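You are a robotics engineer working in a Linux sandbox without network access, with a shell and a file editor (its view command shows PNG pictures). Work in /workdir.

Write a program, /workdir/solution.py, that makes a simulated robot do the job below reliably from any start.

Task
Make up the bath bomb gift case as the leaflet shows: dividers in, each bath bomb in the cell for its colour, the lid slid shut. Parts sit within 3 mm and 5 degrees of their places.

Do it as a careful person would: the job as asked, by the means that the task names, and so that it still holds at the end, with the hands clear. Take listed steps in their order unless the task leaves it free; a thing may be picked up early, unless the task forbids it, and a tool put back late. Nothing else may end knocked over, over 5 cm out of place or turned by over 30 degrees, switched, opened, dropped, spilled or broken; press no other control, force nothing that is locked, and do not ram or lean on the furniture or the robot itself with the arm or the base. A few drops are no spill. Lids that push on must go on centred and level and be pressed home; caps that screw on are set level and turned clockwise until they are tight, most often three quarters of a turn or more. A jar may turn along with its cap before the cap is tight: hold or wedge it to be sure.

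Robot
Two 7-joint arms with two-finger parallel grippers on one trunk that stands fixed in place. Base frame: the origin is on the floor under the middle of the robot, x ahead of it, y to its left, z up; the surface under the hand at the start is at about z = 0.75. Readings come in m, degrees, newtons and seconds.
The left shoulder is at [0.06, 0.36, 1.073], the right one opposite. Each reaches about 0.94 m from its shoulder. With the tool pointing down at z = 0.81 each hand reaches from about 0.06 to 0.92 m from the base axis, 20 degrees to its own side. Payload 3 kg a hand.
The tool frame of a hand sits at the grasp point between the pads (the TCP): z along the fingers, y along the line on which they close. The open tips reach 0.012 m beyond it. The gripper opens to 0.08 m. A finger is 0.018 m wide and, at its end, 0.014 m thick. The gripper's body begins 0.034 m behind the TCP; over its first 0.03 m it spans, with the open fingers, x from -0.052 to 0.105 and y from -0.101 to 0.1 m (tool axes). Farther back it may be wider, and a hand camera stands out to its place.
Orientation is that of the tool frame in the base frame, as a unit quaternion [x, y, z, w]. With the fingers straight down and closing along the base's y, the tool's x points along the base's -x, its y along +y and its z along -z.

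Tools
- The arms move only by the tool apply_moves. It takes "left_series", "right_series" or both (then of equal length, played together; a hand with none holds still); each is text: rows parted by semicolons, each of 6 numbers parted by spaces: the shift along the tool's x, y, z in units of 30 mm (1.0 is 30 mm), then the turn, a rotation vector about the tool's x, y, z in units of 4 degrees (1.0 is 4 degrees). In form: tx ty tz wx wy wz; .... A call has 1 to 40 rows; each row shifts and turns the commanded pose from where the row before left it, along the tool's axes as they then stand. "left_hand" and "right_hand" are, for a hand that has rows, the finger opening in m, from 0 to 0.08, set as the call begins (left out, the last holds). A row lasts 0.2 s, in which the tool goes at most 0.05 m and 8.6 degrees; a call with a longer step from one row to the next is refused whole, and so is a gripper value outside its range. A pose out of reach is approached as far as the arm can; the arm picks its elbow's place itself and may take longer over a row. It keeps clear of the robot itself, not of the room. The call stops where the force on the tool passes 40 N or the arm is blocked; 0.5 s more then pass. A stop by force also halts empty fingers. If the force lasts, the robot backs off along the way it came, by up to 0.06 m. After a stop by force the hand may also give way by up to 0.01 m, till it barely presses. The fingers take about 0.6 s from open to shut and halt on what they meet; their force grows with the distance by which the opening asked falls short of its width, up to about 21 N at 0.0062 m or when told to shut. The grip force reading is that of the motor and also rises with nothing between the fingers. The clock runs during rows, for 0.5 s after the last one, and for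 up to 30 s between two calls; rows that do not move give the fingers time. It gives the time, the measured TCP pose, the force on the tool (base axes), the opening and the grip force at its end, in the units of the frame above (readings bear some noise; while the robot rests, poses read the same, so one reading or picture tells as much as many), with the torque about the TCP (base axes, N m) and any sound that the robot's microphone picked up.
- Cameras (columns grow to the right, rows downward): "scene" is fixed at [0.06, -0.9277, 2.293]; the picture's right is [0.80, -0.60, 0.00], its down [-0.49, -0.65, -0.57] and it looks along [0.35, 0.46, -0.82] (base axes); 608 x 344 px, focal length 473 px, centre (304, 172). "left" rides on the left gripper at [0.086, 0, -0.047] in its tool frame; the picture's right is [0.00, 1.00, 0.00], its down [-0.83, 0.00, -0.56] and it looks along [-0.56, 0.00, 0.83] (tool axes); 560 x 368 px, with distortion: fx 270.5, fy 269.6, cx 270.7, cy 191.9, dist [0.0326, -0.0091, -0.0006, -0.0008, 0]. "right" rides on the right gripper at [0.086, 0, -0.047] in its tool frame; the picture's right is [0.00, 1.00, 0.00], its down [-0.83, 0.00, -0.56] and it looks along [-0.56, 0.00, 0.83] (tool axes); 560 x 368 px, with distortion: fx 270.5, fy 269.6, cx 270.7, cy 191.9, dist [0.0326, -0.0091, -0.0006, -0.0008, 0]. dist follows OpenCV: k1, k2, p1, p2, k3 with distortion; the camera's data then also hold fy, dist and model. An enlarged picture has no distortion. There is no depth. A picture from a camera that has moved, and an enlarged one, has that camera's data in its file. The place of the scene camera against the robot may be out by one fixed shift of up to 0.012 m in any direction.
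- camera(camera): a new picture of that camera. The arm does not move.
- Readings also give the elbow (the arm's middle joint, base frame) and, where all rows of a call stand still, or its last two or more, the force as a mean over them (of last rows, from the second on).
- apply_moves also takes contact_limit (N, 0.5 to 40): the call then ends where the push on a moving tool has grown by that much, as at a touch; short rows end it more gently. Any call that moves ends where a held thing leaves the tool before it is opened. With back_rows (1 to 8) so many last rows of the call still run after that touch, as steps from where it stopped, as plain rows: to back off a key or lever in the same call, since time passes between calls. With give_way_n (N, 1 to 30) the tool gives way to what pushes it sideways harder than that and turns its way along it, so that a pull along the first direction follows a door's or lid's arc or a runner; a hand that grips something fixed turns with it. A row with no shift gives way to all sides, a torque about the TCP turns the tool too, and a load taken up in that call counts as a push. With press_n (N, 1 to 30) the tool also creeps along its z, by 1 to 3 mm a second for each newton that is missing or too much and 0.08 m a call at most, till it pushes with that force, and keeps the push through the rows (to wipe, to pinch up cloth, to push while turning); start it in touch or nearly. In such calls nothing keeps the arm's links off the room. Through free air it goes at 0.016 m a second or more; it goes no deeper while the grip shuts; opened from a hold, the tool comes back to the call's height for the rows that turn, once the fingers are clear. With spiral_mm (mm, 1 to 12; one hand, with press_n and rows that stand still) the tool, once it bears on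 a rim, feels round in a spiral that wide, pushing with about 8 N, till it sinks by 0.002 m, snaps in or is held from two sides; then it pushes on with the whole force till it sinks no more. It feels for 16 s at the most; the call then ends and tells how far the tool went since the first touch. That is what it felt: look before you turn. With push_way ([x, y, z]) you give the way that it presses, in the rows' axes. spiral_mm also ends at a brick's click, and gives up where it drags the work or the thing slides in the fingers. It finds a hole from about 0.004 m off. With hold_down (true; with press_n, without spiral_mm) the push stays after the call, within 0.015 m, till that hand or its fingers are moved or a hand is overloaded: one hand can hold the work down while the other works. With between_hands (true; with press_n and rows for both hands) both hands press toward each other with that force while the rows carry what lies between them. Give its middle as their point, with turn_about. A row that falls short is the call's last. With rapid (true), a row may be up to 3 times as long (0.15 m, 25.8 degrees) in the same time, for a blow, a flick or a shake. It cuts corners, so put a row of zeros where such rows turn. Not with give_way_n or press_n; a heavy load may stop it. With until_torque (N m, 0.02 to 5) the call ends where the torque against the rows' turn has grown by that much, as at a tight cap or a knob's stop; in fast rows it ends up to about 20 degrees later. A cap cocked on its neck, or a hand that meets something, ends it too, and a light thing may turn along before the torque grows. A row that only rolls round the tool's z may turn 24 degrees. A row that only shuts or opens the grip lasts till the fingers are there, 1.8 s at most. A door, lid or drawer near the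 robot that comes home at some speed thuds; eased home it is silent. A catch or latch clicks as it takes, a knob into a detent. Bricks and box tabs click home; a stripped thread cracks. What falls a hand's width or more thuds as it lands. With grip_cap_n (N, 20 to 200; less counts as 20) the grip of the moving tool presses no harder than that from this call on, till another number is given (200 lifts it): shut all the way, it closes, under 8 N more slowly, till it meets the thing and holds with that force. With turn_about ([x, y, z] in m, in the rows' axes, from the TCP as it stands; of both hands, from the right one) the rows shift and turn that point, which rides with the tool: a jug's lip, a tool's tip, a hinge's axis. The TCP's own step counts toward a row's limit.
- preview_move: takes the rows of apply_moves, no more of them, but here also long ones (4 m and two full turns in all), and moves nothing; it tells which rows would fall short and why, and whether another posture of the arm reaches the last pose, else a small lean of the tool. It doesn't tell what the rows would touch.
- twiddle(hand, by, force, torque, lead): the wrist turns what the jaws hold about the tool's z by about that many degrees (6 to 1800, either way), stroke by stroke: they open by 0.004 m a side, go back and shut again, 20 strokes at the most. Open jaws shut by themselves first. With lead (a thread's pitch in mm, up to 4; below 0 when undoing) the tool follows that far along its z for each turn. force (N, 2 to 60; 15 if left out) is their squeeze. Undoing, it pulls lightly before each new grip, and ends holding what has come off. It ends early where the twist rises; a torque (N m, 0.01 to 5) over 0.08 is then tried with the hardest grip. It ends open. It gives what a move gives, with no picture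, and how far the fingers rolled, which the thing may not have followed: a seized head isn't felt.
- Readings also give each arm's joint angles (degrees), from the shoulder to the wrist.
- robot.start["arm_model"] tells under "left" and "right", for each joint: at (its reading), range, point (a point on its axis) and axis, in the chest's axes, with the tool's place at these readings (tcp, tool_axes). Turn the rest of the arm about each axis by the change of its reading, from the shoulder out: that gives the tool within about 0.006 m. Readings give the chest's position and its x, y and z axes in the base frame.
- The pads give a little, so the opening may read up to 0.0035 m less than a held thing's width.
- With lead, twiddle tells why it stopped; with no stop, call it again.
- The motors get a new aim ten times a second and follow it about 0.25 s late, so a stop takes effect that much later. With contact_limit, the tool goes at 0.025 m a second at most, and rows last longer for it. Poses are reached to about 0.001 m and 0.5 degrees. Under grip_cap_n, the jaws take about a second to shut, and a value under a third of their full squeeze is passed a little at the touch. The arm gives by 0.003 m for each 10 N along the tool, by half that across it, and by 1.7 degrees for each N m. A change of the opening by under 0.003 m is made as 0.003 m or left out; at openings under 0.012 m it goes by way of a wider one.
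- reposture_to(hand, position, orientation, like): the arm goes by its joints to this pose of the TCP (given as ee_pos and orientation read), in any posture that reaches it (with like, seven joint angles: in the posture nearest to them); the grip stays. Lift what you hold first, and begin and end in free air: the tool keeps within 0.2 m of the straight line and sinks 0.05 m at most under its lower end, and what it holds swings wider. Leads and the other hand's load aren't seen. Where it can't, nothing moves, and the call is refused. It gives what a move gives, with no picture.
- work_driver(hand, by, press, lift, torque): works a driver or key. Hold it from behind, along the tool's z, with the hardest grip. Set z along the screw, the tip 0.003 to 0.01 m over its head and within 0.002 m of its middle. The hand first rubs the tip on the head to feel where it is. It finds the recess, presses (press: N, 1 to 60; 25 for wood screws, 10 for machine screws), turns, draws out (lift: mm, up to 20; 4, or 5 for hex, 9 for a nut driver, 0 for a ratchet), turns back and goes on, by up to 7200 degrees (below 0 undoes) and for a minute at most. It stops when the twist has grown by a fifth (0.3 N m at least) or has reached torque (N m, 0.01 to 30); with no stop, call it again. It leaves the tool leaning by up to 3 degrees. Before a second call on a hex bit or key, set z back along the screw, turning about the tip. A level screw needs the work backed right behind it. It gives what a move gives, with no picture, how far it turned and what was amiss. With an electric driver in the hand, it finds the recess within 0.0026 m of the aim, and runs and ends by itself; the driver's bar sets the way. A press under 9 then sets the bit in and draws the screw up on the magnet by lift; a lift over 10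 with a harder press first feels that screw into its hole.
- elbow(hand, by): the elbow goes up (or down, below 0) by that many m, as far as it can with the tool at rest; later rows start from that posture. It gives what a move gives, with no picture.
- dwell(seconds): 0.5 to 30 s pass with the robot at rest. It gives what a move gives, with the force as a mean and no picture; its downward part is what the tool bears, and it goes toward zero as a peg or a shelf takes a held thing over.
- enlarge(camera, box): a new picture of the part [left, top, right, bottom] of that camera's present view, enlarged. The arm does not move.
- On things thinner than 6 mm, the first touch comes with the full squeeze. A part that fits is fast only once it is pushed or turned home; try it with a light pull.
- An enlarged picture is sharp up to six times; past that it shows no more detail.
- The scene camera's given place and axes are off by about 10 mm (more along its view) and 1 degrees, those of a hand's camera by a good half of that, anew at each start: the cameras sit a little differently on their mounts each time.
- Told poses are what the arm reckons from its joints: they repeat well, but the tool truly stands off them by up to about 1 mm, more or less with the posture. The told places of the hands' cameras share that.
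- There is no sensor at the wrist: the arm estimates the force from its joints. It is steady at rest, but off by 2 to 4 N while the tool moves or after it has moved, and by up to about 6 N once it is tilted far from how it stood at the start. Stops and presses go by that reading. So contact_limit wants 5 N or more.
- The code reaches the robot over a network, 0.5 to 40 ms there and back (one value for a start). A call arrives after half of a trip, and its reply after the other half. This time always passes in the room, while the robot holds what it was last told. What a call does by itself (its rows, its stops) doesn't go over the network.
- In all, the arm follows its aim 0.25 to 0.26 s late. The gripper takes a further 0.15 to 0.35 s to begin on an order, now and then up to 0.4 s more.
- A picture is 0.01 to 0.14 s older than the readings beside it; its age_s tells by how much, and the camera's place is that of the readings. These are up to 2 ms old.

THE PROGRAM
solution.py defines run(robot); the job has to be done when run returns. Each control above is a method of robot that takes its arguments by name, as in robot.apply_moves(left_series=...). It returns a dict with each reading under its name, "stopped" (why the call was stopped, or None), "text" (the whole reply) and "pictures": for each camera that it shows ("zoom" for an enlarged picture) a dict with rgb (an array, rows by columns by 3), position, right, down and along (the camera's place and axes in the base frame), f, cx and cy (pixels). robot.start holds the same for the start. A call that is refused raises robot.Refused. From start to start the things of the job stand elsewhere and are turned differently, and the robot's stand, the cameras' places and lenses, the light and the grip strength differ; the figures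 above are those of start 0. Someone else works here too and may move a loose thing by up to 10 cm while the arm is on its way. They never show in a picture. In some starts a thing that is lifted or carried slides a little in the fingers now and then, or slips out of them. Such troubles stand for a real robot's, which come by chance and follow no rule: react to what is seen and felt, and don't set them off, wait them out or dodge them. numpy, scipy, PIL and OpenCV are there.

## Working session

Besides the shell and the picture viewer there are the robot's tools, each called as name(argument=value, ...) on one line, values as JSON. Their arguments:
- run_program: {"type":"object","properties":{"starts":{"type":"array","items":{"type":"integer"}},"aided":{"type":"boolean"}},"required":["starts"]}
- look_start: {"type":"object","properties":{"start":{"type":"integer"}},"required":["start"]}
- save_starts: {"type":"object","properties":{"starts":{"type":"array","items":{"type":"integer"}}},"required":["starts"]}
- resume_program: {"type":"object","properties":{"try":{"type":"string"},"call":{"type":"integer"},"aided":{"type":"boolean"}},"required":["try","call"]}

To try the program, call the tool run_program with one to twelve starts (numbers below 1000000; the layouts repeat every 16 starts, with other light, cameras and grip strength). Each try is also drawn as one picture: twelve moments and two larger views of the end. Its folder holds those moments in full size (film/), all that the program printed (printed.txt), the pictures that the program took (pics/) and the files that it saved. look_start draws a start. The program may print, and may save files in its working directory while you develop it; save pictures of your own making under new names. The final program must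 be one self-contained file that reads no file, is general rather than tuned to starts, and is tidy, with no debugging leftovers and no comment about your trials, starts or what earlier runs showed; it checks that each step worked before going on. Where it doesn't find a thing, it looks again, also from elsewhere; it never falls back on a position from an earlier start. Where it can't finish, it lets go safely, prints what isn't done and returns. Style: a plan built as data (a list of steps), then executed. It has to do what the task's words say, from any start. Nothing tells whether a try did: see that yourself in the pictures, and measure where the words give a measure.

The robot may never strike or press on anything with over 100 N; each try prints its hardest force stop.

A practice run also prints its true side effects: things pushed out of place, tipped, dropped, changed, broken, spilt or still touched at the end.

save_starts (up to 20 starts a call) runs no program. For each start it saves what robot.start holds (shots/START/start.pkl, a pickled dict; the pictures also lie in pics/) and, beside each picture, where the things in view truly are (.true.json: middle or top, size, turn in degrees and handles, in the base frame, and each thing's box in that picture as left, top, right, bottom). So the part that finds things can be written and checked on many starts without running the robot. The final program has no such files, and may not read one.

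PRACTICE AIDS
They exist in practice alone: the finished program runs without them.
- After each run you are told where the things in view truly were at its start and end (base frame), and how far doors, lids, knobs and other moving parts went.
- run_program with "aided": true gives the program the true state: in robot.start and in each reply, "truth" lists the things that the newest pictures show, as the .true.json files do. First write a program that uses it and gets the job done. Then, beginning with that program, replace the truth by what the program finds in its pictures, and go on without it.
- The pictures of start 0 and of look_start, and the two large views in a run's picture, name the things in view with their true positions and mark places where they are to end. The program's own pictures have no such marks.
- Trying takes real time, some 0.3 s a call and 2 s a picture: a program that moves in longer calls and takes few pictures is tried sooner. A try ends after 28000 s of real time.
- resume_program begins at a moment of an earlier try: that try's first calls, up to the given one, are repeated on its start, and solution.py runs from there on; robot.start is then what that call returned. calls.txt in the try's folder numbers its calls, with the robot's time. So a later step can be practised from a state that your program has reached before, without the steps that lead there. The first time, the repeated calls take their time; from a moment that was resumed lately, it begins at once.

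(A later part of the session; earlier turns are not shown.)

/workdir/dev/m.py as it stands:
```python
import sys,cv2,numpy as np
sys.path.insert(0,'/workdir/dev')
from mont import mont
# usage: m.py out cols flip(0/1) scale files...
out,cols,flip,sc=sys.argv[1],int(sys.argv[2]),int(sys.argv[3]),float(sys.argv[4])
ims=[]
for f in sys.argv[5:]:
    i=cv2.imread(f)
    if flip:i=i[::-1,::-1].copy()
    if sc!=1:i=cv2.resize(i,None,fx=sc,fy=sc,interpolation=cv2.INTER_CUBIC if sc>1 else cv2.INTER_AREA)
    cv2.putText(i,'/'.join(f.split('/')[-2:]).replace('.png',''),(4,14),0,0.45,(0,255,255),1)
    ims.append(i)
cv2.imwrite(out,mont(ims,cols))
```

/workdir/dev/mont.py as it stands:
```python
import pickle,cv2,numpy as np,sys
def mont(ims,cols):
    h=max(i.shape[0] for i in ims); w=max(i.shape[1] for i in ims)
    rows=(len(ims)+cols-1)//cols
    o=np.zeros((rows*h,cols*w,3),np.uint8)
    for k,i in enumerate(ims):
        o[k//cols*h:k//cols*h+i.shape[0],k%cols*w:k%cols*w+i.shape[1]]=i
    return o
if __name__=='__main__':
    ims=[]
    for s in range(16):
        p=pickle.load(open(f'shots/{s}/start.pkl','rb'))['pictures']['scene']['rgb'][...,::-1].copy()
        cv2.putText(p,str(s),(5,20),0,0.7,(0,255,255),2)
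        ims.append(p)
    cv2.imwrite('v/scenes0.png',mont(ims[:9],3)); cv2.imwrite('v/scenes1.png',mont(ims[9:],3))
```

```bash
cd /workdir && cat src/p3_job.py
```

```text
# ---------------------------------------------------------------- the job

EYE_PLAY = (12, 12, 12, 1, 1, 1)
ANY_HEIGHT = range(-15, 16, 3)
FOUND = 0.55
LOOSE = 99


def box_corners(pose, x, y, heights):
    return carry(pose, [(s * x, t * y, z) for s in BOTH for t in BOTH for z in heights])


class Job:
    def __init__(self, robot):
        readings = dict(robot.start)
        self.left, self.right = Arm(robot, "left", readings), Arm(robot, "right", readings)
        self.case = self.tray = None
        self.case_shape = EMPTY_CASE
        self.pulled = 0
        self.dividers = []
        self.bombs = []

    def use(self, side):
        """This arm, with the other one out of its way."""
        arm, other = (self.left, self.right) if side == "left" else (self.right, self.left)
        other.park()
        return arm

    # ---- the case

    def find_case(self):
        arm = self.use("left")
        for x, y in ((500, 100), (500, -50), (600, 200), (400, 100)):
            arm.travel(down(x, y, TABLE + 370), opening=80)
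            guess = nudge(x + 200, y - 100, TABLE)
            view = arm.view(box_corners(guess, 200, 280, (0, RIM)))
            pose, support = locate(view, self.case_shape, guess, 220, 25, FREE)
            log("find_case", pose, support, [view], self.case_shape)  #DEV
            if support > FOUND:
                self.case = nudge(*pose[:2, 3], TABLE, rz=heading(pose))
                return
        raise Stuck("the case was not found")

    def calibrate(self, side, looks):
        """Work out how the hand's camera sits on its mount, from views of the case from several sides."""
        arm = self.use(side)
        corners = box_corners(np.eye(4), 90, 100, (LEDGE,))
        views, seen = [], []
        for yaw, pitch, aside in looks:
            arm.look(carry(self.case, (0, 0, 45)) + carry(nudge(rz=yaw), (0, aside, 0)), 270, yaw, pitch, opening=80)
            view = arm.view(box_corners(self.case, 115, 125, (20, RIM)))
            pose, support = locate(view, self.case_shape, self.case, 40, 3, FREE, ANY_HEIGHT)
            log("cal", pose, support, [view], self.case_shape)  #DEV
            views.append(view)
            seen.append(carry(inv(view.camera) @ pose, corners))

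        def misses(x):
            placed = carry(self.case @ nudge(*x[:6]), corners)
            return np.ravel([carry(view.told @ nudge(*x[6:]), points) - placed for view, points in zip(views, seen)])

        play = (50, 50, 3, 0.05, 0.05, 10)
        x = np.zeros(12)
        for tolerance in (100, 3, 1):
            x = solve(misses, x, play + EYE_PLAY, tolerance)
        arm.eye = nudge(*x[6:])
        case, support = refine(views, self.case_shape, self.case @ nudge(*x[:6]), play, (1.5, 1, 1), EYE_PLAY)
        log("calibrated %s eye %s miss %.1f" % (side, gap(np.eye(4), arm.eye).round(2), abs(misses(x)).max()), case, support)  #DEV
        if support < FOUND:
            raise Stuck("the views of the case disagree")
        self.case = case
        arm.balance = np.median([balance(view, case) for view in views], axis=0)

    def see_case(self, arm, blockers=()):
        """Bring the case's pose up to date from where the hand is."""
        view = arm.view(box_corners(self.case, 100, 110, (20, RIM)))
        view.blockers += blockers
        pose, support = locate(view, self.case_shape, self.case, 12, 3)
        log("see_case", pose, support, [view], self.case_shape)  #DEV
        if support < FOUND:
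            raise Stuck("the case is not where it was")
        self.case = pose
        view.blockers += [(pose, self.case_shape.boxes)] + [(pose @ seat, shape.boxes) for shape, seat in self.dividers]
        return view

    def workable(self, case):
        left = [case @ down(x, y, z) for x, y in ((SLOT_X, 0), (0, -SLOT_Y)) for z in (35, 110)]
        right = [self.right.leaning(case @ down(CELL_X, y, z), lean, carry(case, (CELL_X, y, z)))
                 for y, z, lean in ((CELL_Y, 65, 8), (CELL_Y, 110, 8), (0, 50, 4))]
        return all(map(self.left.reaches, left)) and all(map(self.right.reaches, right))

    def bring_case(self):
        """Draw the case toward the robot by its end wall until both hands reach into it."""
        if self.workable(self.case) and abs(heading(self.case)) < 8:
            return
        arm = self.use("left")
        hold = down(-50, 99, LEDGE - 2)
        arm.travel(raised(self.case @ hold, 110), opening=30)
        self.see_case(arm)
        goal = nudge(*self.case[:3, 3])
        while not self.workable(nudge(x=4) @ goal):
            goal = nudge(x=-2) @ goal
        arm.move(raised(self.case @ hold, 25))
        arm.move(self.case @ hold, contact_limit=15)
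        if not 5 < arm.grip(0) < 13:
            raise Stuck("the wall of the case was missed")
        arm.move(goal @ hold, pace=8)
        arm.grip(24)
        self.case = goal
        arm.travel(raised(self.case @ hold, 110))
        self.see_case(arm)

    # ---- the tray with the dividers and the lid

    def find_tray(self):
        arm = self.use("left")
        guess = nudge(*carry(self.case, (0, 270, 0))[:2], TABLE) if self.tray is None else self.tray
        arm.look(guess[:3, 3], 400, 0, 25, opening=80)
        view = arm.view(box_corners(guess, 250, 200, (22,)))
        pose, support = locate(view, TRAY_AND_LID, guess, 130, 20, (30, 30, 0.05, 0.05, 0.05, 10))
        log("tray", pose, support, [view], TRAY_AND_LID)  #DEV
        if support < 0.4:
            raise Stuck("the tray with the dividers and the lid was not found")
        self.tray = pose

    def pull_tray(self, shape, holder):
        """Draw the tray by a divider until the hand reaches the last one and stays clear of the leaflet."""
        arm = self.use("left")
        by = 35
        while not arm.reaches(nudge(x=-by) @ self.tray @ down(140, 12, 36)):
            by += 2
        self.take_divider(shape, self.divider_in_tray(shape, holder))
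        arm.move(nudge(x=-by) @ arm.pose, pace=8)
        arm.grip(14)
        self.tray = nudge(x=-by) @ self.tray
        self.pulled += by

    def push_tray_back(self):
        if self.pulled < 42:
            return
        arm = self.use("left")
        hold = self.tray @ down(-159, 0, 23, -90)
        arm.travel(raised(hold, 30), opening=36)
        arm.move(hold, contact_limit=15)
        if not 1 < arm.grip(0) < 16:
            raise Stuck("the rim of the tray was missed")
        arm.move(nudge(x=self.pulled - 10) @ hold, pace=8)
        arm.grip(30)
        arm.advance(-40, pace=12)
        self.pulled = 0

    # ---- dividers

    def divider_in_tray(self, shape, holder):
        arm = self.left
        guess = self.tray @ nudge(holder, 0, 36)
        arm.travel(raised(guess @ nudge(-50, 15) @ shape.hold, 80), opening=14)
        view = arm.view(box_corners(guess, 15, shape.half + 12, (0, -DIVIDER_HEIGHT)))
        poses = [guess @ nudge(x, y, rz=yaw) for x in range(-5, 6) for y in range(-6, 7) for yaw in (-1, -0.5, 0, 0.5, 1)]
        pose, support = sweep(view, shape, poses, LEVEL)
        log("divider %s" % gap(guess, pose).round(1), pose, support, [view], shape)  #DEV
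        if support < FOUND:
            raise Stuck("the divider is not in its holder")
        return pose

    def divider_in_case(self, shape, seat):
        """How the divider lies at its seat, and by how much its higher end stands proud."""
        arm = self.left
        arm.look(carry(self.case @ seat, (0, 0, 0)), 220, -45, 30)
        view = self.see_case(arm)
        seat = self.case @ seat
        poses = [seat @ nudge(z=(a + b) / 2, rx=np.degrees((a - b) / 2 / shape.half))
                 for a in np.arange(0, 58, 1.5) for b in np.arange(0, 58, 1.5)]
        pose, support = sweep(view, shape, poses, (0.5, 3, 2, 1, 0.3, 0.3))
        rises = carry(inv(seat) @ pose, [(0, s * shape.half, 0) for s in BOTH])[:, 2]
        log("in case %s" % rises.round(1), pose, support, [view], shape)  #DEV
        if support < FOUND:
            raise Stuck("the divider is not seen in the case")
        return pose, rises.max()

    def take_divider(self, shape, pose):
        """Grip the divider where it stands. Gives its pose in the hand."""
        arm = self.left
        hold = pose @ shape.hold
        arm.travel(hold @ nudge(z=-24), opening=13)
        arm.align(hold @ nudge(z=-24), (1, 0.6, 1, 0.6, 0.3, 0.5))
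        arm.advance(gap(arm.pose, hold)[2], contact_limit=15)
        if not 2 < arm.grip(0) < 6:
            raise Stuck("the divider was missed")
        return inv(arm.view().tool) @ pose

    def divider_in_hand(self, shape, held):
        arm = self.left
        view = arm.view(carry(arm.pose @ held, [(s * 12, y, 0) for s in BOTH for y in (shape.half + 8, 25)]))
        pose, support = refine([view], shape, view.tool @ held, (1, 0.05, 0.05, 0.02, 0.1, 0.5), (1.5, 1, 0.5))
        log("held %s" % gap(inv(shape.hold), inv(view.tool) @ pose).round(2), pose, support, [view], shape)  #DEV
        return inv(view.tool) @ pose

    def insert_divider(self, shape, held, seat):
        arm = self.left
        over_rim, over_liner = RIM - FLOOR + 6, LINER - FLOOR + 5
        for height in (120, over_rim):
            arm.travel(raised(self.case @ seat @ inv(held), height), pace=25)
            self.see_case(arm, [(arm.pose @ held, shape.boxes * (2, 1.02, 1))])
        if arm.opening < 2:
            raise Stuck("the divider slipped out of the fingers")
        goal = self.case @ seat @ inv(held)
        arm.align(raised(goal, over_rim), (0.3, 0.6, 1, 0.3, 0.25, 0.3))
        arm.advance(gap(arm.pose, raised(goal, over_liner))[2], contact_limit=12)
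        arm.align(raised(goal, over_liner), (LOOSE, 0.17, LOOSE, LOOSE, LOOSE, 0.08))
        arm.advance(gap(arm.pose, goal)[2], pace=3, contact_limit=12)
        note("inserted", gap(arm.pose, goal).round(2))  #DEV
        arm.grip(12)
        arm.advance(-40, pace=12)

    def fit_divider(self, shape, holder, x, y, yaw):
        arm = self.use("left")
        seat = nudge(x, y, FLOOR + DIVIDER_HEIGHT, rz=yaw)
        pose = self.divider_in_tray(shape, holder)
        for attempt in range(4):
            held = self.take_divider(shape, pose)
            arm.advance(-65 if attempt else -45, pace=10)
            self.insert_divider(shape, self.divider_in_hand(shape, held), seat)
            pose, proud = self.divider_in_case(shape, seat)
            if proud < 1.8:
                self.dividers.append((shape, seat))
                self.case_shape = CASE
                return
        raise Stuck("the divider does not go down into its slots")

    # ---- bombs

    def outside_case(self, centre):
        return (abs(carry(inv(self.case), centre)[:2]) > (94, 103)).any()

    def find_bombs(self, colour):
        arm = self.right
        for x, y in ((20, -310), (-80, -250), (100, -450), (-100, -450), (-150, -50)):
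            arm.look((self.case[0, 3] + x, self.case[1, 3] + y, TABLE), 420, 0, 25, opening=80)
            view = arm.view()
            self.bombs = [bomb for bomb in bombs_in(view) if self.outside_case(bomb[1]) and bomb[1][0] < 1000]
            log("bombs %s" % [(c[0], p.round().tolist()) for c, p in self.bombs], None, None, [view], [p for _, p in self.bombs])  #DEV
            if any(kind == colour for kind, _ in self.bombs):
                return
        raise Stuck("no %s bomb was found" % colour)

    def bomb_hold(self, centre):
        """The grip on a bomb that is turned least while the fingers stay clear of its neighbours."""
        arm = self.right
        others = np.array([other for _, other in self.bombs if norm(other - centre) > 30] + [np.zeros(3)])
        fingers = [(x, s * y, z) for s in BOTH for x in (-10, 0, 10) for y, z in ((29, 12), (43, 12), (43, -6), (53, -20))]
        choices = []
        for yaw in range(-90, 91, 5):
            hold = arm.leaning(down(*centre[:2], max(centre[2] + 6, TABLE + 31.5), yaw), 20, centre)
            points = carry(hold, fingers)
            room = min(norm(points[:, None, :2] - others[:, :2], axis=2).min() - BOMB_RADIUS,
                       (abs(carry(inv(self.case), points)[:, :2]) - (94, 103)).max(1).min())
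            choices.append((min(room, 4) - 0.02 * abs(yaw), yaw, hold))
        return max(choices, key=lambda choice: choice[:2])[2]

    def take_bomb(self, colour):
        """Grip the nearest bomb of this colour. Gives its middle in the hand."""
        arm = self.right
        if not any(kind == colour for kind, _ in self.bombs):
            self.find_bombs(colour)
        centre = min((centre for kind, centre in self.bombs if kind == colour), key=lambda centre: centre[0])
        arm.travel(self.bomb_hold(centre) @ nudge(z=-75), opening=58)
        view = arm.view(box_corners(nudge(*centre), 45, 45, (0,)))
        near = [seen for kind, seen in bombs_in(view) if kind == colour and norm(seen - centre) < 25]
        self.bombs = [bomb for bomb in self.bombs if bomb[1] is not centre]
        if not near:
            raise Stuck("the %s bomb is not where it was" % colour)
        view = arm.view(box_corners(nudge(*near[0]), 26, 26, (0,)))
        centre, support = fit_bomb(view, near[0], radii=(2, 1.5, 1))
        log("bomb", nudge(*centre), support, [view], [centre])  #DEV
        hold = self.bomb_hold(centre)
        arm.move(hold @ nudge(z=-35))
        if not arm.advance(gap(arm.pose, hold)[2], contact_limit=15) or not 40 < arm.grip(0) < 48:
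            raise Stuck("the %s bomb was missed" % colour)
        return carry(inv(arm.pose), centre)

    def place_bomb(self, colour, row, column):
        arm = self.use("right")
        held = self.take_bomb(colour)
        cell = (row * CELL_X, column * CELL_Y)
        tips = {0: LINER + 4.5, 1: LEDGE + 2, -1: RIM + 2}[column]

        def over_cell(height):
            pose = self.case @ down(*cell, height + 12) @ nudge(-held[0], -held[1])
            return arm.leaning(pose, 12, carry(pose, held))

        arm.travel(over_cell(100), pace=25)
        self.see_case(arm, [(arm.pose @ nudge(*held), np.array([[[-23] * 3, [23] * 3]]))])
        view = arm.view(box_corners(arm.pose @ nudge(*held), 26, 26, (0,)))  #DEV
        c, s = fit_bomb(view, carry(arm.pose, held), (3, 3, 3))  #DEV
        log("in hand %s %s" % (held.round(1), carry(inv(arm.pose), c).round(1)), nudge(*c), s, [view], [c])  #DEV
        if arm.opening < 38:
            raise Stuck("the %s bomb slipped out of the fingers" % colour)
        arm.move(over_cell(tips + 12), pace=15)
        arm.move(over_cell(tips), contact_limit=12)
        arm.grip(52)
        arm.move(over_cell(100), pace=20)
        view = self.see_case(arm)
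        rest = carry(self.case, (*cell, FLOOR + BOMB_RADIUS))
        centre, support = fit_bomb(view, rest, (10, 10, 0.1))
        log("in cell %s" % carry(inv(self.case), centre + self.case[:3, 3] - rest).round(1), nudge(*centre), support, [view], [centre])  #DEV

    # ---- the lid

    def take_lid(self):
        arm = self.use("left")
        guess = self.tray @ nudge(-60, 0, 22)
        arm.look(guess[:3, 3], 260, 0, 25, opening=80)
        view = arm.view(box_corners(guess, 110, 120, (0, 20)))
        pose, support = locate(view, LID, guess, 20, 4)
        log("lid", pose, support, [view], LID)  #DEV
        if support < FOUND:
            raise Stuck("the lid is not on its tray")
        hold = pose @ down(0, HANDLE_Y, 18)
        arm.travel(raised(hold, 25), opening=28)
        arm.move(hold, contact_limit=12)
        if not 8 < arm.grip(0) < 15:
            raise Stuck("the handle of the lid was missed")
        return inv(arm.pose) @ pose

    def see_lid(self, held):
        """The lid's pose in the left hand, as the right camera sees it before the case's open end."""
        view = self.see_case(self.right)
        guess = self.left.pose @ held
        view = self.right.view(box_corners(guess, 95, 105, (-10, 10)))
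        about = nudge(0, HANDLE_Y, 12)
        poses = [guess @ about @ nudge(x, 0, z, rx=sag) @ inv(about)
                 for x in range(-3, 4) for z in range(-4, 3) for sag in np.arange(-1, 8, 0.4)]
        pose, support = sweep(view, LID, poses, (3, 3, 3, 2, 1, 1))
        log("lid held %s" % gap(guess, pose).round(2), pose, support, [view], LID)  #DEV
        note("   in case frame", gap(self.case, pose).round(2))  #DEV
        return inv(self.left.pose) @ pose

    def shut_lid(self):
        held = self.take_lid()
        arm = self.left

        def slid(out, rise=0.0, dip=0.0):
            front = nudge(0, out - 99, LEDGE + rise, rx=dip)
            return self.case @ front @ nudge(y=100) @ inv(held)

        arm.advance(-60, pace=8)
        arm.move(slid(196, 30), pace=15)
        self.right.look(carry(self.case, (0, 110, LEDGE)), 280, 45, 30, opening=80)
        held = self.see_lid(held)
        arm.move(slid(196, 13), pace=8)
        held = self.see_lid(held)
        arm.align(slid(196, 13), (0.5, 0.7, 1, 0.3, 0.3, 0.15))
        arm.advance(13.7, pace=3, contact_limit=12)
        self.see_lid(held)  #DEV
        for out in (170, 100, 0):
            arm.move(slid(out), contact_limit=15)
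            self.see_lid(held) if out > 150 else self.right.park()  #DEV
        arm.grip(24)
        arm.advance(-50, pace=12)
        arm.look(carry(self.case, (0, 0, LEDGE)), 260, 0, 25, opening=80)
        view = self.see_case(arm)
        pose, support = locate(view, LID, self.case @ nudge(0, 1, LEDGE), 20, 1)
        log("lid shut %s" % gap(self.case, pose).round(2), pose, support, [view], LID)  #DEV
```

```bash
cd /workdir && cat dev/x3.py dev/dv.py && ls runs | tail -20 && grep -v -e '   mv' -e 'align' runs/016_start22/log.txt | cut -c1-200 | tail -50
```

```text
def collect(job, shape, holder, x, y, yaw):
    arm = job.left
    rng = np.random.default_rng(int(job.case[0, 3] * 100) + holder)
    seat = nudge(x, y, 37, rz=yaw)
    for k in range(2):
        pose = job.divider_in_tray(shape, holder)
        big = rng.random() < 0.4
        off = np.eye(4) if k == 0 else nudge(rng.uniform(-3, 3), 0, -rng.uniform(0, 10 if big else 4), ry=rng.uniform(-1, 1) * (9 if big else 3))
        nominal = shape.hold
        shape.hold = nominal @ off
        held = job.take_divider(shape, pose)
        shape.hold = nominal
        at = arm.view().tool
        def shot(where):
            v = arm.view(carry(arm.pose @ inv(nominal), [(s * 10, yy, 0) for s in BOTH for yy in (shape.half + 16, 22)]))
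            v.held = held
            log("shot %s %s %d" % (where, "long" if shape is LONG else "short", k), v.tool @ held, None, [v], shape)
        shot("start")
        arm.move(raised(arm.pose, 110), pace=12)
        shot("tray")
        arm.travel(raised(job.case @ seat @ nominal, 105), pace=25)
        arm.move(raised(job.case @ seat @ nominal, 88), pace=15)
        shot("case")
        arm.move(raised(arm.pose, 20), raised(at, 110), raised(at, 60), pace=25)
        arm.align(raised(at, 60), (1, 0.6, 99, 0.3, 0.5, 0.3)) if k == 0 else None
        arm.move(raised(at, 22), pace=8, contact_limit=12)
        arm.align(raised(at, 22), (99, 0.25, 99, 99, 99, 0.12))
        arm.advance(gap(arm.pose, at)[2], pace=3, contact_limit=12)
        note("back", gap(arm.pose, at).round(1))
        arm.grip(12)
        arm.advance(-35, pace=12)
PLAN[3:] = PLAN[4:6] + [("a", collect, (LONG, 56, SLOT_X, 0, 0)), ("b", collect, (LONG, 84, -SLOT_X, 0, 0)), ("c", collect, (SHORT, 112, 0, -SLOT_Y, 90))]
import sys,glob,pickle,time,json
sys.path.insert(0,'/workdir/dev')
from mont import mont
for f in ('p0_base','p1_vision'): exec(open(f'/workdir/src/{f}.py').read())
np.set_printoptions(suppress=True,linewidth=200,precision=2)
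class FakeArm:
    def __init__(s,opening=80): s.eye=np.eye(4); s.opening=opening; s.mount=nudge(86, 0, -47.5) @ nudge(ry=-34.2) @ nudge(rz=90)
RUNS=sorted(glob.glob('/workdir/runs/01[01]_start*'),key=lambda r:int(r.split('start')[1]))
def getview(run,name,arm): return View(pickle.load(open(f'{run}/{name}.pkl','rb'))['pic'],arm)
def truth(run,name):
    T=[t for t in pickle.load(open(run+'/truth.pkl','rb')).values() if name in t['name']]
    return sorted(T,key=lambda t:t['centre'][0])
def tpose(t,z): return nudge(t['centre'][0]*1e3,t['centre'][1]*1e3,z,rz=t['yaw']+90)
def overlay(view,items,label='',S=1):
    im=cv2.resize(view.rgb[...,::-1].copy(),None,fx=S,fy=S,interpolation=cv2.INTER_CUBIC)
    for shape,pose in items:
        w,hit,n,sc,ok=view.edges(shape,pose,1.0)
        u=view.project(carry(pose,shape.points[w]))[0]
        good=(ok>0.5)&(norm(u-hit,axis=1)<np.maximum(0.6*sc,0.8))
        for p,g in zip(np.round((u+.5)*S-.5).astype(int),good):
            im[max(p[1],0):p[1]+1+(int(S>1)),max(p[0],0):p[0]+1+(int(S>1))]=(0,255,0) if g else (255,0,255)
    im=im[::-1,::-1].copy(); cv2.putText(im,label,(4,14),0,0.45,(0,255,255),1); return im
def oview(run,n):
    d=pickle.load(open(f'{run}/o{n:03d}.pkl','rb'))
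    v=View.__new__(View); v.__dict__.update(d['view']); v.arm=FakeArm(); v.arm.eye=d['eye']; v.tone=np.log(v.rgb.astype(np.float32)+15)
    return v,d['pose'],d['text']
def ortho(v,pose,f,us,vs):
    U,V=np.meshgrid(us,vs); P=carry(pose,f(U,V)); px=v.project(P)[0].astype(np.float32)
    return cv2.remap(v.rgb[...,::-1].copy(),px,None,cv2.INTER_CUBIC)
011_start24
011_start25
011_start26
011_start27
011_start28
011_start29
011_start30
011_start31
012_start20
013_start22
014_start20
015_start20
016_start16
016_start17
016_start18
016_start20
016_start21
016_start22
016_start26
016_start27
divider [ 1.2 -1.6 -0.2 -0.  -0.   1.2] [614.91 215.17 785.8 ] yaw 2.22 sup 0.87  #012
      TRUTH in hand long divider [-24.0, -1.0, 11.0] 0
shot start long 1 [614.91 215.17 785.8 ] yaw 2.22   #013
shot tray long 1 [614.74 215.39 895.85] yaw 2.25   #014
      TRUTH in hand long divider [-24.0, -0.0, 11.0] 3
shot case long 1 [624.88 -41.45 871.73] yaw -0.89   #015
      TRUTH in hand long divider [-24.0, -0.0, 11.0] 1
back [-1.3  0.1  0.1 -0.3  0.1  0.1]
===== b
divider [ 1.1 -1.6 -0.1 -0.  -0.   0.8] [642.75 215.71 785.88] yaw 1.88 sup 0.79  #016
      TRUTH in hand long divider [-22.0, -0.0, 8.0] 0
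shot start long 0 [642.75 215.71 785.88] yaw 1.88   #017
shot tray long 0 [643.27 215.92 895.75] yaw 1.90   #018
shot case long 0 [568.41 -38.69 874.2 ] yaw -1.26   #019
back [-0.3  0.5  0.2 -0.1  0.1 -0.1]
divider [ 0.6 -0.9 -0.1 -0.  -0.   1.1] [642.23 216.39 785.89] yaw 2.10 sup 0.77  #020
      TRUTH in hand long divider [-20.0, 0.0, 7.0] 0
shot start long 1 [642.24 216.39 785.89] yaw 2.10   #021
shot tray long 1 [641.82 216.89 895.78] yaw 2.09   #022
shot case long 1 [567.36 -36.49 874.79] yaw -0.94   #023
back [-0.8  0.   0.   0.1  0.1 -0. ]
===== c
divider [ 0.8 -1.2 -0.3 -0.  -0.   0.9] [670.47 216.63 785.7 ] yaw 1.90 sup 0.82  #024
      TRUTH in hand short divider [-13.0, -0.0, 8.0] 0
shot start short 0 [670.47 216.63 785.7 ] yaw 1.90   #025
shot tray short 0 [670.38 217.03 895.9 ] yaw 1.90   #026
shot case short 0 [595.43 -70.71 874.58] yaw 89.39   #027
back [-0.1 -0.1  0.5 -0.1 -0.  -0.1]
divider [ 1.2 -1.1 -0.4  0.  -0.   1.1] [670.81 216.7  785.64] yaw 2.11 sup 0.81  #028
      TRUTH in hand short divider [-17.0, 0.0, 15.0] 1
shot start short 1 [670.81 216.7  785.64] yaw 2.11   #029
shot tray short 1 [671.26 216.5  895.14] yaw 2.13   #030
STUCK the left arm did not get where it was sent
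END wooden gift case [ 0. -0. 31.] -91.0 0
END long divider [ 42.5 257.8  20. ] -88.0 0
END short divider [ 99.5 258.8  20. ] -88.0 0
END long divider [ 14.5 257.3  20. ] -88.0 0
END short divider [  0.5 -26.    7. ] -28.0 90
END pink bath bomb [ -99.8 -186.8   30. ] -87.0 0
END pink bath bomb [ -95.6 -252.7   30. ] -87.0 0
END yellow bath bomb [ -90.5 -318.6   30. ] -87.0 0
END blue bath bomb [ -33.8 -182.6   30. ] -87.0 0
END yellow bath bomb [ -13.5 -432.3   22. ] 66.0 0
END pink bath bomb [ -25.5 -314.5   30. ] -87.0 0
END blue bath bomb [  32.1 -178.5   30. ] -87.0 0
END blue bath bomb [  36.3 -244.4   30. ] -87.0 0
END yellow bath bomb [  40.4 -310.3   30. ] -87.0 0
END sliding lid [-100.4  252.3   32. ] -88.0 0
END white kit tray [ -29.7 -248.6    9. ] -87.0 0
end
```

```bash
cd /workdir && tail -32 runs/016_start22/log.txt | head -16 | cut -c1-260; python3 dev/m.py v/a.png 2 0 1 runs/016_start22/o029.jpg runs/016_start22/o030.jpg; for r in runs/016_*; do echo $r; grep -e TRUTH -e STOP $r/log.txt | cut -c1-120 | tr '\n' ';' | sed 's/      TRUTH in hand//g; s/ divider//g'; echo; done
```

```text
   mv l t=180.2 n=5 [670.3 229.2 778.2] yaw -88.3 F [-0.1, 1.9, 1.3] open 11.4 0.1  
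   mv l t=181.6 n=4 [669.7 229.  812.7] yaw -88.3 F [-0.7, -0.8, -1.0] open 11.4 0.0  
   mv l t=183.1 n=5 [619.5 244.5 858. ] yaw -88.7 F [1.2, -0.4, 1.1] open 14.6 0.0  
divider [ 1.2 -1.1 -0.4  0.  -0.   1.1] [670.81 216.7  785.64] yaw 2.11 sup 0.81  #028
   mv l t=184.8 n=5 [669.9 228.2 810. ] yaw -88.1 F [0.2, 0.4, 1.7] open 14.6 0.1  
      align [ 0.18  0.12 -0.15 -0.08  0.13 -0.25]
   mv l t=186.5 n=6 [670.7 230.8 786.7] yaw -88.1 F [0.0, -1.1, 1.1] open 14.6 0.0  
   mv l t=188.4 n=5 [670.2 231.  786.9] yaw -88.1 F [-0.3, -0.8, 1.1] open 3.1 41.1  
      TRUTH in hand short divider [-17.0, 0.0, 15.0] 1
shot start short 1 [670.81 216.7  785.64] yaw 2.11   #029
   mv l t=191.2 n=11 [670.6 230.9 896.3] yaw -88.1 F [-0.9, 1.6, -0.2] open 3.1 40.9  
shot tray short 1 [671.26 216.5  895.14] yaw 2.13   #030
   mv l t=194.5 n=15 [581.9 -70.6 883.6] yaw -1.3 F [1.4, 1.0, 0.7] open 0.0 32.1 STOP stopped in row 15 (left hand): the held thing left the tool; the commanded pose is now the 
STUCK the left arm did not get where it was sent
   mv l t=198.4 n=17 [ 450.5  430.3 1079.2] yaw -0.1 F [-0.7, 0.9, -0.8] open 0.0 32.1  
END wooden gift case [ 0. -0. 31.] -91.0 0
runs/016_start16
 long [-20.0, -0.0, 9.0] 0; long [-18.0, -0.0, 11.0] 0; long [-19.0, 0.0, 8.0] 0; long [-23.0, 0.0, 11.0] 0; long [-23.0, -0.0, 11.0] 2; long [-22.0, -0.0, 11.0] 0; short [-10.0, 0.0, 8.0] 0; short [-13.0, 1.0, 10.0] 0;
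runs/016_start17
 long [-21.0, -0.0, 8.0] 0; long [-23.0, -0.0, 16.0] 1; long [-21.0, 0.0, 8.0] 0; long [-20.0, 0.0, 8.0] 2; long [-21.0, 0.0, 7.0] 0; short [-12.0, 0.0, 9.0] 0; short [-13.0, -0.0, 19.0] 1; short [-13.0, 0.0, 19.0] 7; short [-13.0, -0.0, 19.0] 0;
runs/016_start18
 long [-21.0, 0.0, 7.0] 0; long [-19.0, -0.0, 12.0] 0; long [-19.0, 0.0, 12.0] 4; long [-19.0, 0.0, 12.0] 0; long [-22.0, -0.0, 8.0] 0; long [-20.0, -0.0, 10.0] 0; short [-12.0, -0.0, 8.0] 0; short [-11.0, 1.0, 12.0] 0; short [-11.0, 0.0, 11.0] 7; short [-11.0, -0.0, 13.0] 0;
runs/016_start20
 long [-21.0, 0.0, 8.0] 0; long [-19.0, -0.0, 9.0] 0; long [-22.0, 0.0, 8.0] 0; long [-19.0, -0.0, 13.0] 0; long [-19.0, 0.0, 13.0] 2; long [-20.0, -0.0, 13.0] 0;
runs/016_start21
 long [-23.0, -0.0, 8.0] 0; long [-21.0, -1.0, 8.0] 0; long [-19.0, -0.0, 11.0] 0; long [-22.0, -0.0, 8.0] 1; long [-20.0, -1.0, 10.0] 0; long [-20.0, -0.0, 11.0] 2; long [-20.0, -0.0, 11.0] 0; short [-14.0, -0.0, 9.0] 0; short [-12.0, -1.0, 9.0] 0; short [-14.0, -0.0, 9.0] 0; short [-15.0, -1.0, 11.0] 0;
runs/016_start22
 long [-22.0, -0.0, 7.0] 0; long [-24.0, -1.0, 11.0] 0; long [-24.0, -0.0, 11.0] 3; long [-24.0, -0.0, 11.0] 1; long [-22.0, -0.0, 8.0] 0; long [-20.0, 0.0, 7.0] 0; short [-13.0, -0.0, 8.0] 0; short [-17.0, 0.0, 15.0] 1;   mv l t=194.5 n=15 [581.9 -70.6 883.6] yaw -1.3 F [1.4, 1.0, 0.7] open 0.0 32.1 STOP stopped in row 15 (left hand): th;
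runs/016_start26
 long [-21.0, -0.0, 7.0] 0; long [-20.0, 0.0, 12.0] 0; long [-19.0, -0.0, 12.0] 3; long [-20.0, -1.0, 11.0] 0; long [-22.0, -0.0, 7.0] 0; long [-23.0, -0.0, 9.0] 2; long [-23.0, -0.0, 9.0] 0; short [-12.0, 0.0, 8.0] 0; short [-8.0, 0.0, 16.0] 1; short [-8.0, 0.0, 16.0] 8; short [-8.0, -1.0, 17.0] 0;
runs/016_start27
 long [-21.0, 0.0, 8.0] 0; long [-20.0, 0.0, 25.0] 8; long [-21.0, 0.0, 23.0] 4;   mv l t=57.3 n=9 [606.7 385.8 791.3] yaw -89.2 F [0.0, -1.7, 2.2] open 2.7 32.9 STOP stopped in row 5 (left hand): the; long [-19.0, -0.0, 10.0] 0; long [-19.0, 0.0, 10.0] 3; long [-18.0, 1.0, 10.0] 0; long [-22.0, 0.0, 7.0] 0; long [-24.0, -0.0, 9.0] 0; short [-13.0, 0.0, 8.0] 0; short [-14.0, 0.0, 12.0] 0; short [-14.0, 0.0, 12.0] 3; short [-14.0, 0.0, 12.0] 0;
```

View /workdir/v/a.png

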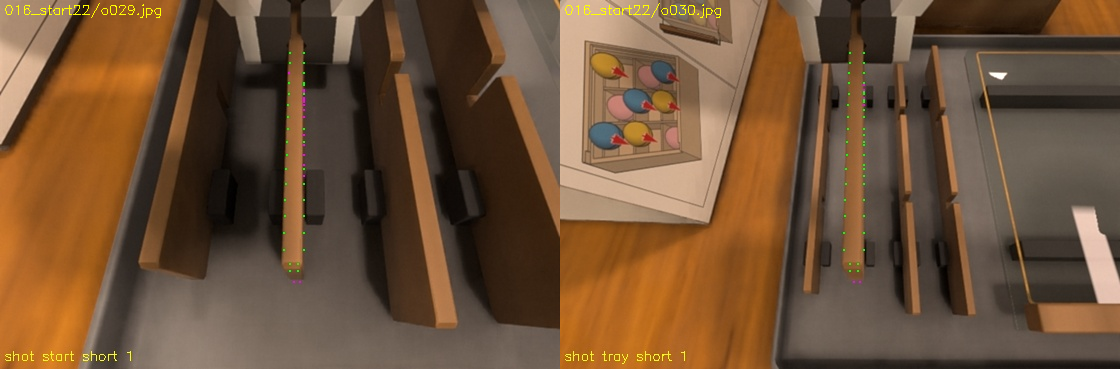

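```bash
cd /workdir && grep -n -B8 -A22 '25.0\] 8' runs/016_start27/log.txt | grep -v align | cut -c1-220; ls runs/016_start27 | head -50 | tr '\n' ' '; cat runs/016_start22/calls.txt | tail -8 | cut -c1-300
```

```text
30-   mv l t=31.3 n=6 [555.1 402.6 857.6] yaw -89.8 F [0.3, -1.3, 0.7] open 13.6 0.0  
31-divider [ 1.4 -2.1 -0.3 -0.   0.   0.5] [606.87 364.65 785.69] yaw 0.51 sup 0.83  #008
32-   mv l t=33.0 n=5 [607.  385.4 801.6] yaw -89.4 F [0.5, -1.5, 0.5] open 13.6 0.1  
34-   mv l t=34.8 n=6 [606.5 386.  777.3] yaw -89.4 F [0.4, -1.0, 1.7] open 13.6 0.0  
35-   mv l t=36.5 n=5 [606.5 385.9 777.2] yaw -89.4 F [0.5, -1.2, 1.5] open 3.6 32.7  
36-shot start long 0 [606.87 364.65 785.68] yaw 0.52   #009
37-   mv l t=39.4 n=11 [606.7 386.1 887.6] yaw -89.4 F [1.2, 0.3, -0.7] open 2.9 32.8  
38:      TRUTH in hand long divider [-20.0, 0.0, 25.0] 8
39-shot tray long 0 [606.49 364.68 895.81] yaw 0.53   #010
40-   mv l t=42.3 n=12 [620.6 131.2 883.3] yaw -83.8 F [0.6, -1.3, 0.8] open 2.9 32.6  
41-   mv l t=43.4 n=3 [621.1 131.5 866.6] yaw -83.4 F [1.7, -0.3, 1.8] open 2.9 32.6  
42-shot case long 0 [623.57 110.62 875.12] yaw 6.58   #011
43-   mv l t=47.2 n=16 [606.4 385.  838.3] yaw -89.0 F [3.4, -0.9, 1.4] open 2.9 32.7  
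45-   mv l t=48.8 n=5 [606.3 385.2 838.1] yaw -89.4 F [1.2, -0.9, 0.9] open 2.9 33.3  
47-   mv l t=51.1 n=6 [607.7 385.8 799.7] yaw -89.4 F [1.2, -1.1, 2.9] open 2.9 33.3  
48-      TRUTH in hand long divider [-21.0, 0.0, 23.0] 4
50-   mv l t=52.6 n=5 [606.7 385.6 798.9] yaw -89.5 F [-1.0, -0.1, 0.2] open 2.7 32.9  
52-   mv l t=54.2 n=5 [606.8 385.6 798.9] yaw -88.9 F [-3.0, 0.7, 0.9] open 2.7 32.4  
54-   mv l t=55.8 n=5 [607.  385.9 799. ] yaw -89.4 F [-1.6, -0.8, 0.3] open 2.7 32.9  
56-   mv l t=57.3 n=9 [606.7 385.8 791.3] yaw -89.2 F [0.0, -1.7, 2.2] open 2.7 32.9 STOP stopped in row 5 (left hand): the force on the tool changed by as much as was asked; the c 
57-back [-0.2  0.4 14.  -0.2  0.4  0.1]
58-   mv l t=59.3 n=5 [606.7 385.8 791.3] yaw -89.7 F [0.5, -1.3, 1.6] open 11.7 0.2  
59-   mv l t=60.6 n=4 [607.1 386.1 826.3] yaw -89.7 F [1.2, -2.1, -1.2] open 11.7 0.1  
60-   mv l t=61.9 n=4 [555.7 402.3 858.4] yaw -89.7 F [3.1, -3.7, 0.3] open 14.8 0.0  
calls.txt film film.png log.txt o001.jpg o001.pkl o002.jpg o002.pkl o003.jpg o003.pkl o004.jpg o004.pkl o005.jpg o005.pkl o006.jpg o006.pkl o007.jpg o007.pkl o008.jpg o008.pkl o009.jpg o009.pkl o010.jpg o010.pkl o011.jpg o011.pkl o012.jpg o012.pkl o013.jpg o013.pkl o014.jpg o014.pkl o015.jpg o015.pkl o016.jpg o016.pkl o017.jpg o017.pkl o018.jpg o018.pkl o019.jpg o019.pkl o020.jpg o020.pkl o021.jpg o021.pkl o022.jpg o022.pkl o023.jpg o023.pkl 166 188.5 s enlarge
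167 188.5 s enlarge
168 188.5 s enlarge
169 191.2 s apply_moves
170 191.3 s enlarge
171 194.5 s apply_moves
172 198.4 s apply_moves
173 198.4 s camera
```

```bash
cd /workdir && for r in runs/01[2-5]_*; do echo $r; grep -e TRUTH -e STOP -e '=====' $r/log.txt | cut -c1-100 | tr '\n' ';' | sed 's/      TRUTH in hand//g; s/ divider//g'; echo; done; cat runs/016_start22/printed.txt | tail
```

```text
runs/012_start20
===== find the case;===== calibrate the left camera;===== bring the case within reach;===== find the tray;===== pull the tray;===== first long;===== second long;===== first short;===== second short;
runs/013_start22
===== find the case;===== calibrate the left camera;===== tray;===== p;===== r;===== r;===== p;
runs/014_start20
===== find the case;===== calibrate the left camera;===== bring the case within reach;===== calibrate the right camera;===== find the tray;===== pull the tray; long [-21.0, 28.0, 12.0] 0; long [-21.0, -0.0, 12.0] 0;===== far long; long [-21.0, 29.0, 11.0] 0; long [-21.0, -0.0, 11.0] 0; long [-21.0, -0.0, 12.0] 0; long [-21.0, 0.0, 11.0] 0; long [-20.0, 0.0, 11.0] 0; long [-21.0, 0.0, 11.0] 0; long [-20.0, 1.0, 11.0] 0; long [-21.0, 0.0, 11.0] 0; long [-21.0, -0.0, 12.0] 0; long [-21.0, -0.0, 11.0] 0; long [-21.0, 0.0, 12.0] 0; long [-21.0, 0.0, 11.0] 0; long [-21.0, 0.0, 12.0] 0; long [-21.0, -1.0, 12.0] 0; long [-21.0, -0.0, 11.0] 0; long [-21.0, -0.0, 12.0] 0;===== near long; long [-21.0, 0.0, 12.0] 1; short [-21.0, 28.0, 12.0] 0; long [-16.0, 0.0, 30.0] 17; long [-17.0, 1.0, 30.0] 17; long [-16.0, 1.0, 31.0] 17; long [-16.0, 0.0, 31.0] 17; long [-16.0, 1.0, 31.0] 17; long [-17.0, 1.0, 31.0] 17; long [-16.0, 1.0, 31.0] 17;   mv l t=151.1 n=7 [593.5 127.5 824.5] yaw -91.1 F [-0.4, 0.9, 0.9] open 2.9 20.4 miss 6.0 0.1 STOP; long [-17.0,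 -0.0, 30.0] 15; long [-17.0, -0.0, 29.0] 15; long [-16.0, -0.0, 29.0] 15;   mv l t=159.4 n=15 [593.3 127.5 824.2] yaw -91.3 F [-1.3, 1.4, 1.5] open 2.9 20.1 miss 40.7 0.0 ST; long [-21.0, -0.0, 10.0] 15; long [-21.0, -1.0, 10.0] 1; long [-21.0, -0.0, 10.0] 0; long [-21.0, 0.0, 11.0] 1; long [-21.0, -1.0, 11.0] 1; long [-21.0, 0.0, 11.0] 1;===== right short; short [-12.0, 28.0, 12.0] 0; short [-12.0, -0.0, 12.0] 0; short [-11.0, -0.0, 23.0] 6; short [-12.0, -0.0, 23.0] 6; short [-12.0, -0.0, 24.0] 6; short [-12.0, 0.0, 23.0] 6; short [-11.0, 0.0, 24.0] 6;   mv l t=226.2 n=7 [607.9  73.4 826.3] yaw -1.1 F [1.4, 0.8, 0.7] open 3.2 19.9 miss 8.3 0.1 STOP s; short [-7.0, 1.0, 26.0] 20; short [-8.0, 0.0, 26.0] 20;   mv l t=231.1 n=16 [609.3  73.3 825.8] yaw -1.3 F [0.5, -0.9, 0.1] open 3.2 19.8 miss 42.9 0.2 STO; short [-13.0, 1.0, 11.0] 20; short [-12.0, 0.0, 14.0] 33; short [-12.0, -0.0, 15.0] 14; short [-12.0, 0.0, 14.0] 13; short [-11.0, 0.0, 14.0] 13; short [-11.0, -0.0, 15.0] 17; short [-11.0, 1.0, 15.0] 18; short [-11.0, -0.0, 15.0] 18;   mv l t=266.3 n=13 [610.7  72.8 815. ] yaw -0.6 F [-1.3, 0.7, 0.9] open 3.8 19.4 miss 31.5 0.1 STO; short [-14.0, 0.0, 10.0] 20; short [-13.0, 0.0, 13.0] 33; short [-13.0, 0.0, 13.0] 14; short [-13.0, -0.0, 14.0] 13; short [-13.0, -0.0, 13.0] 13; short [-13.0, 0.0, 14.0] 14; short [-12.0, 1.0, 14.0] 14; short [-13.0, 1.0, 13.0] 14; short [-13.0, 1.0, 14.0] 15; short [-12.0, 1.0, 14.0] 15; short [-13.0, 0.0, 13.0] 15; short [-12.0, 0.0, 14.0] 15;   mv l t=301.3 n=13 [614.2  72.5 817. ] yaw -0.0 F [-1.4, 2.0, -0.6] open 3.8 20.2 miss 33.6 0.1 ST; short [-17.0, 0.0, 14.0] 14; short [-17.0, 1.0, 13.0] 14; short [-17.0, 0.0, 14.0] 2;
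runs/015_start20
===== l;
not done: c the left arm did not get where it was sent
```

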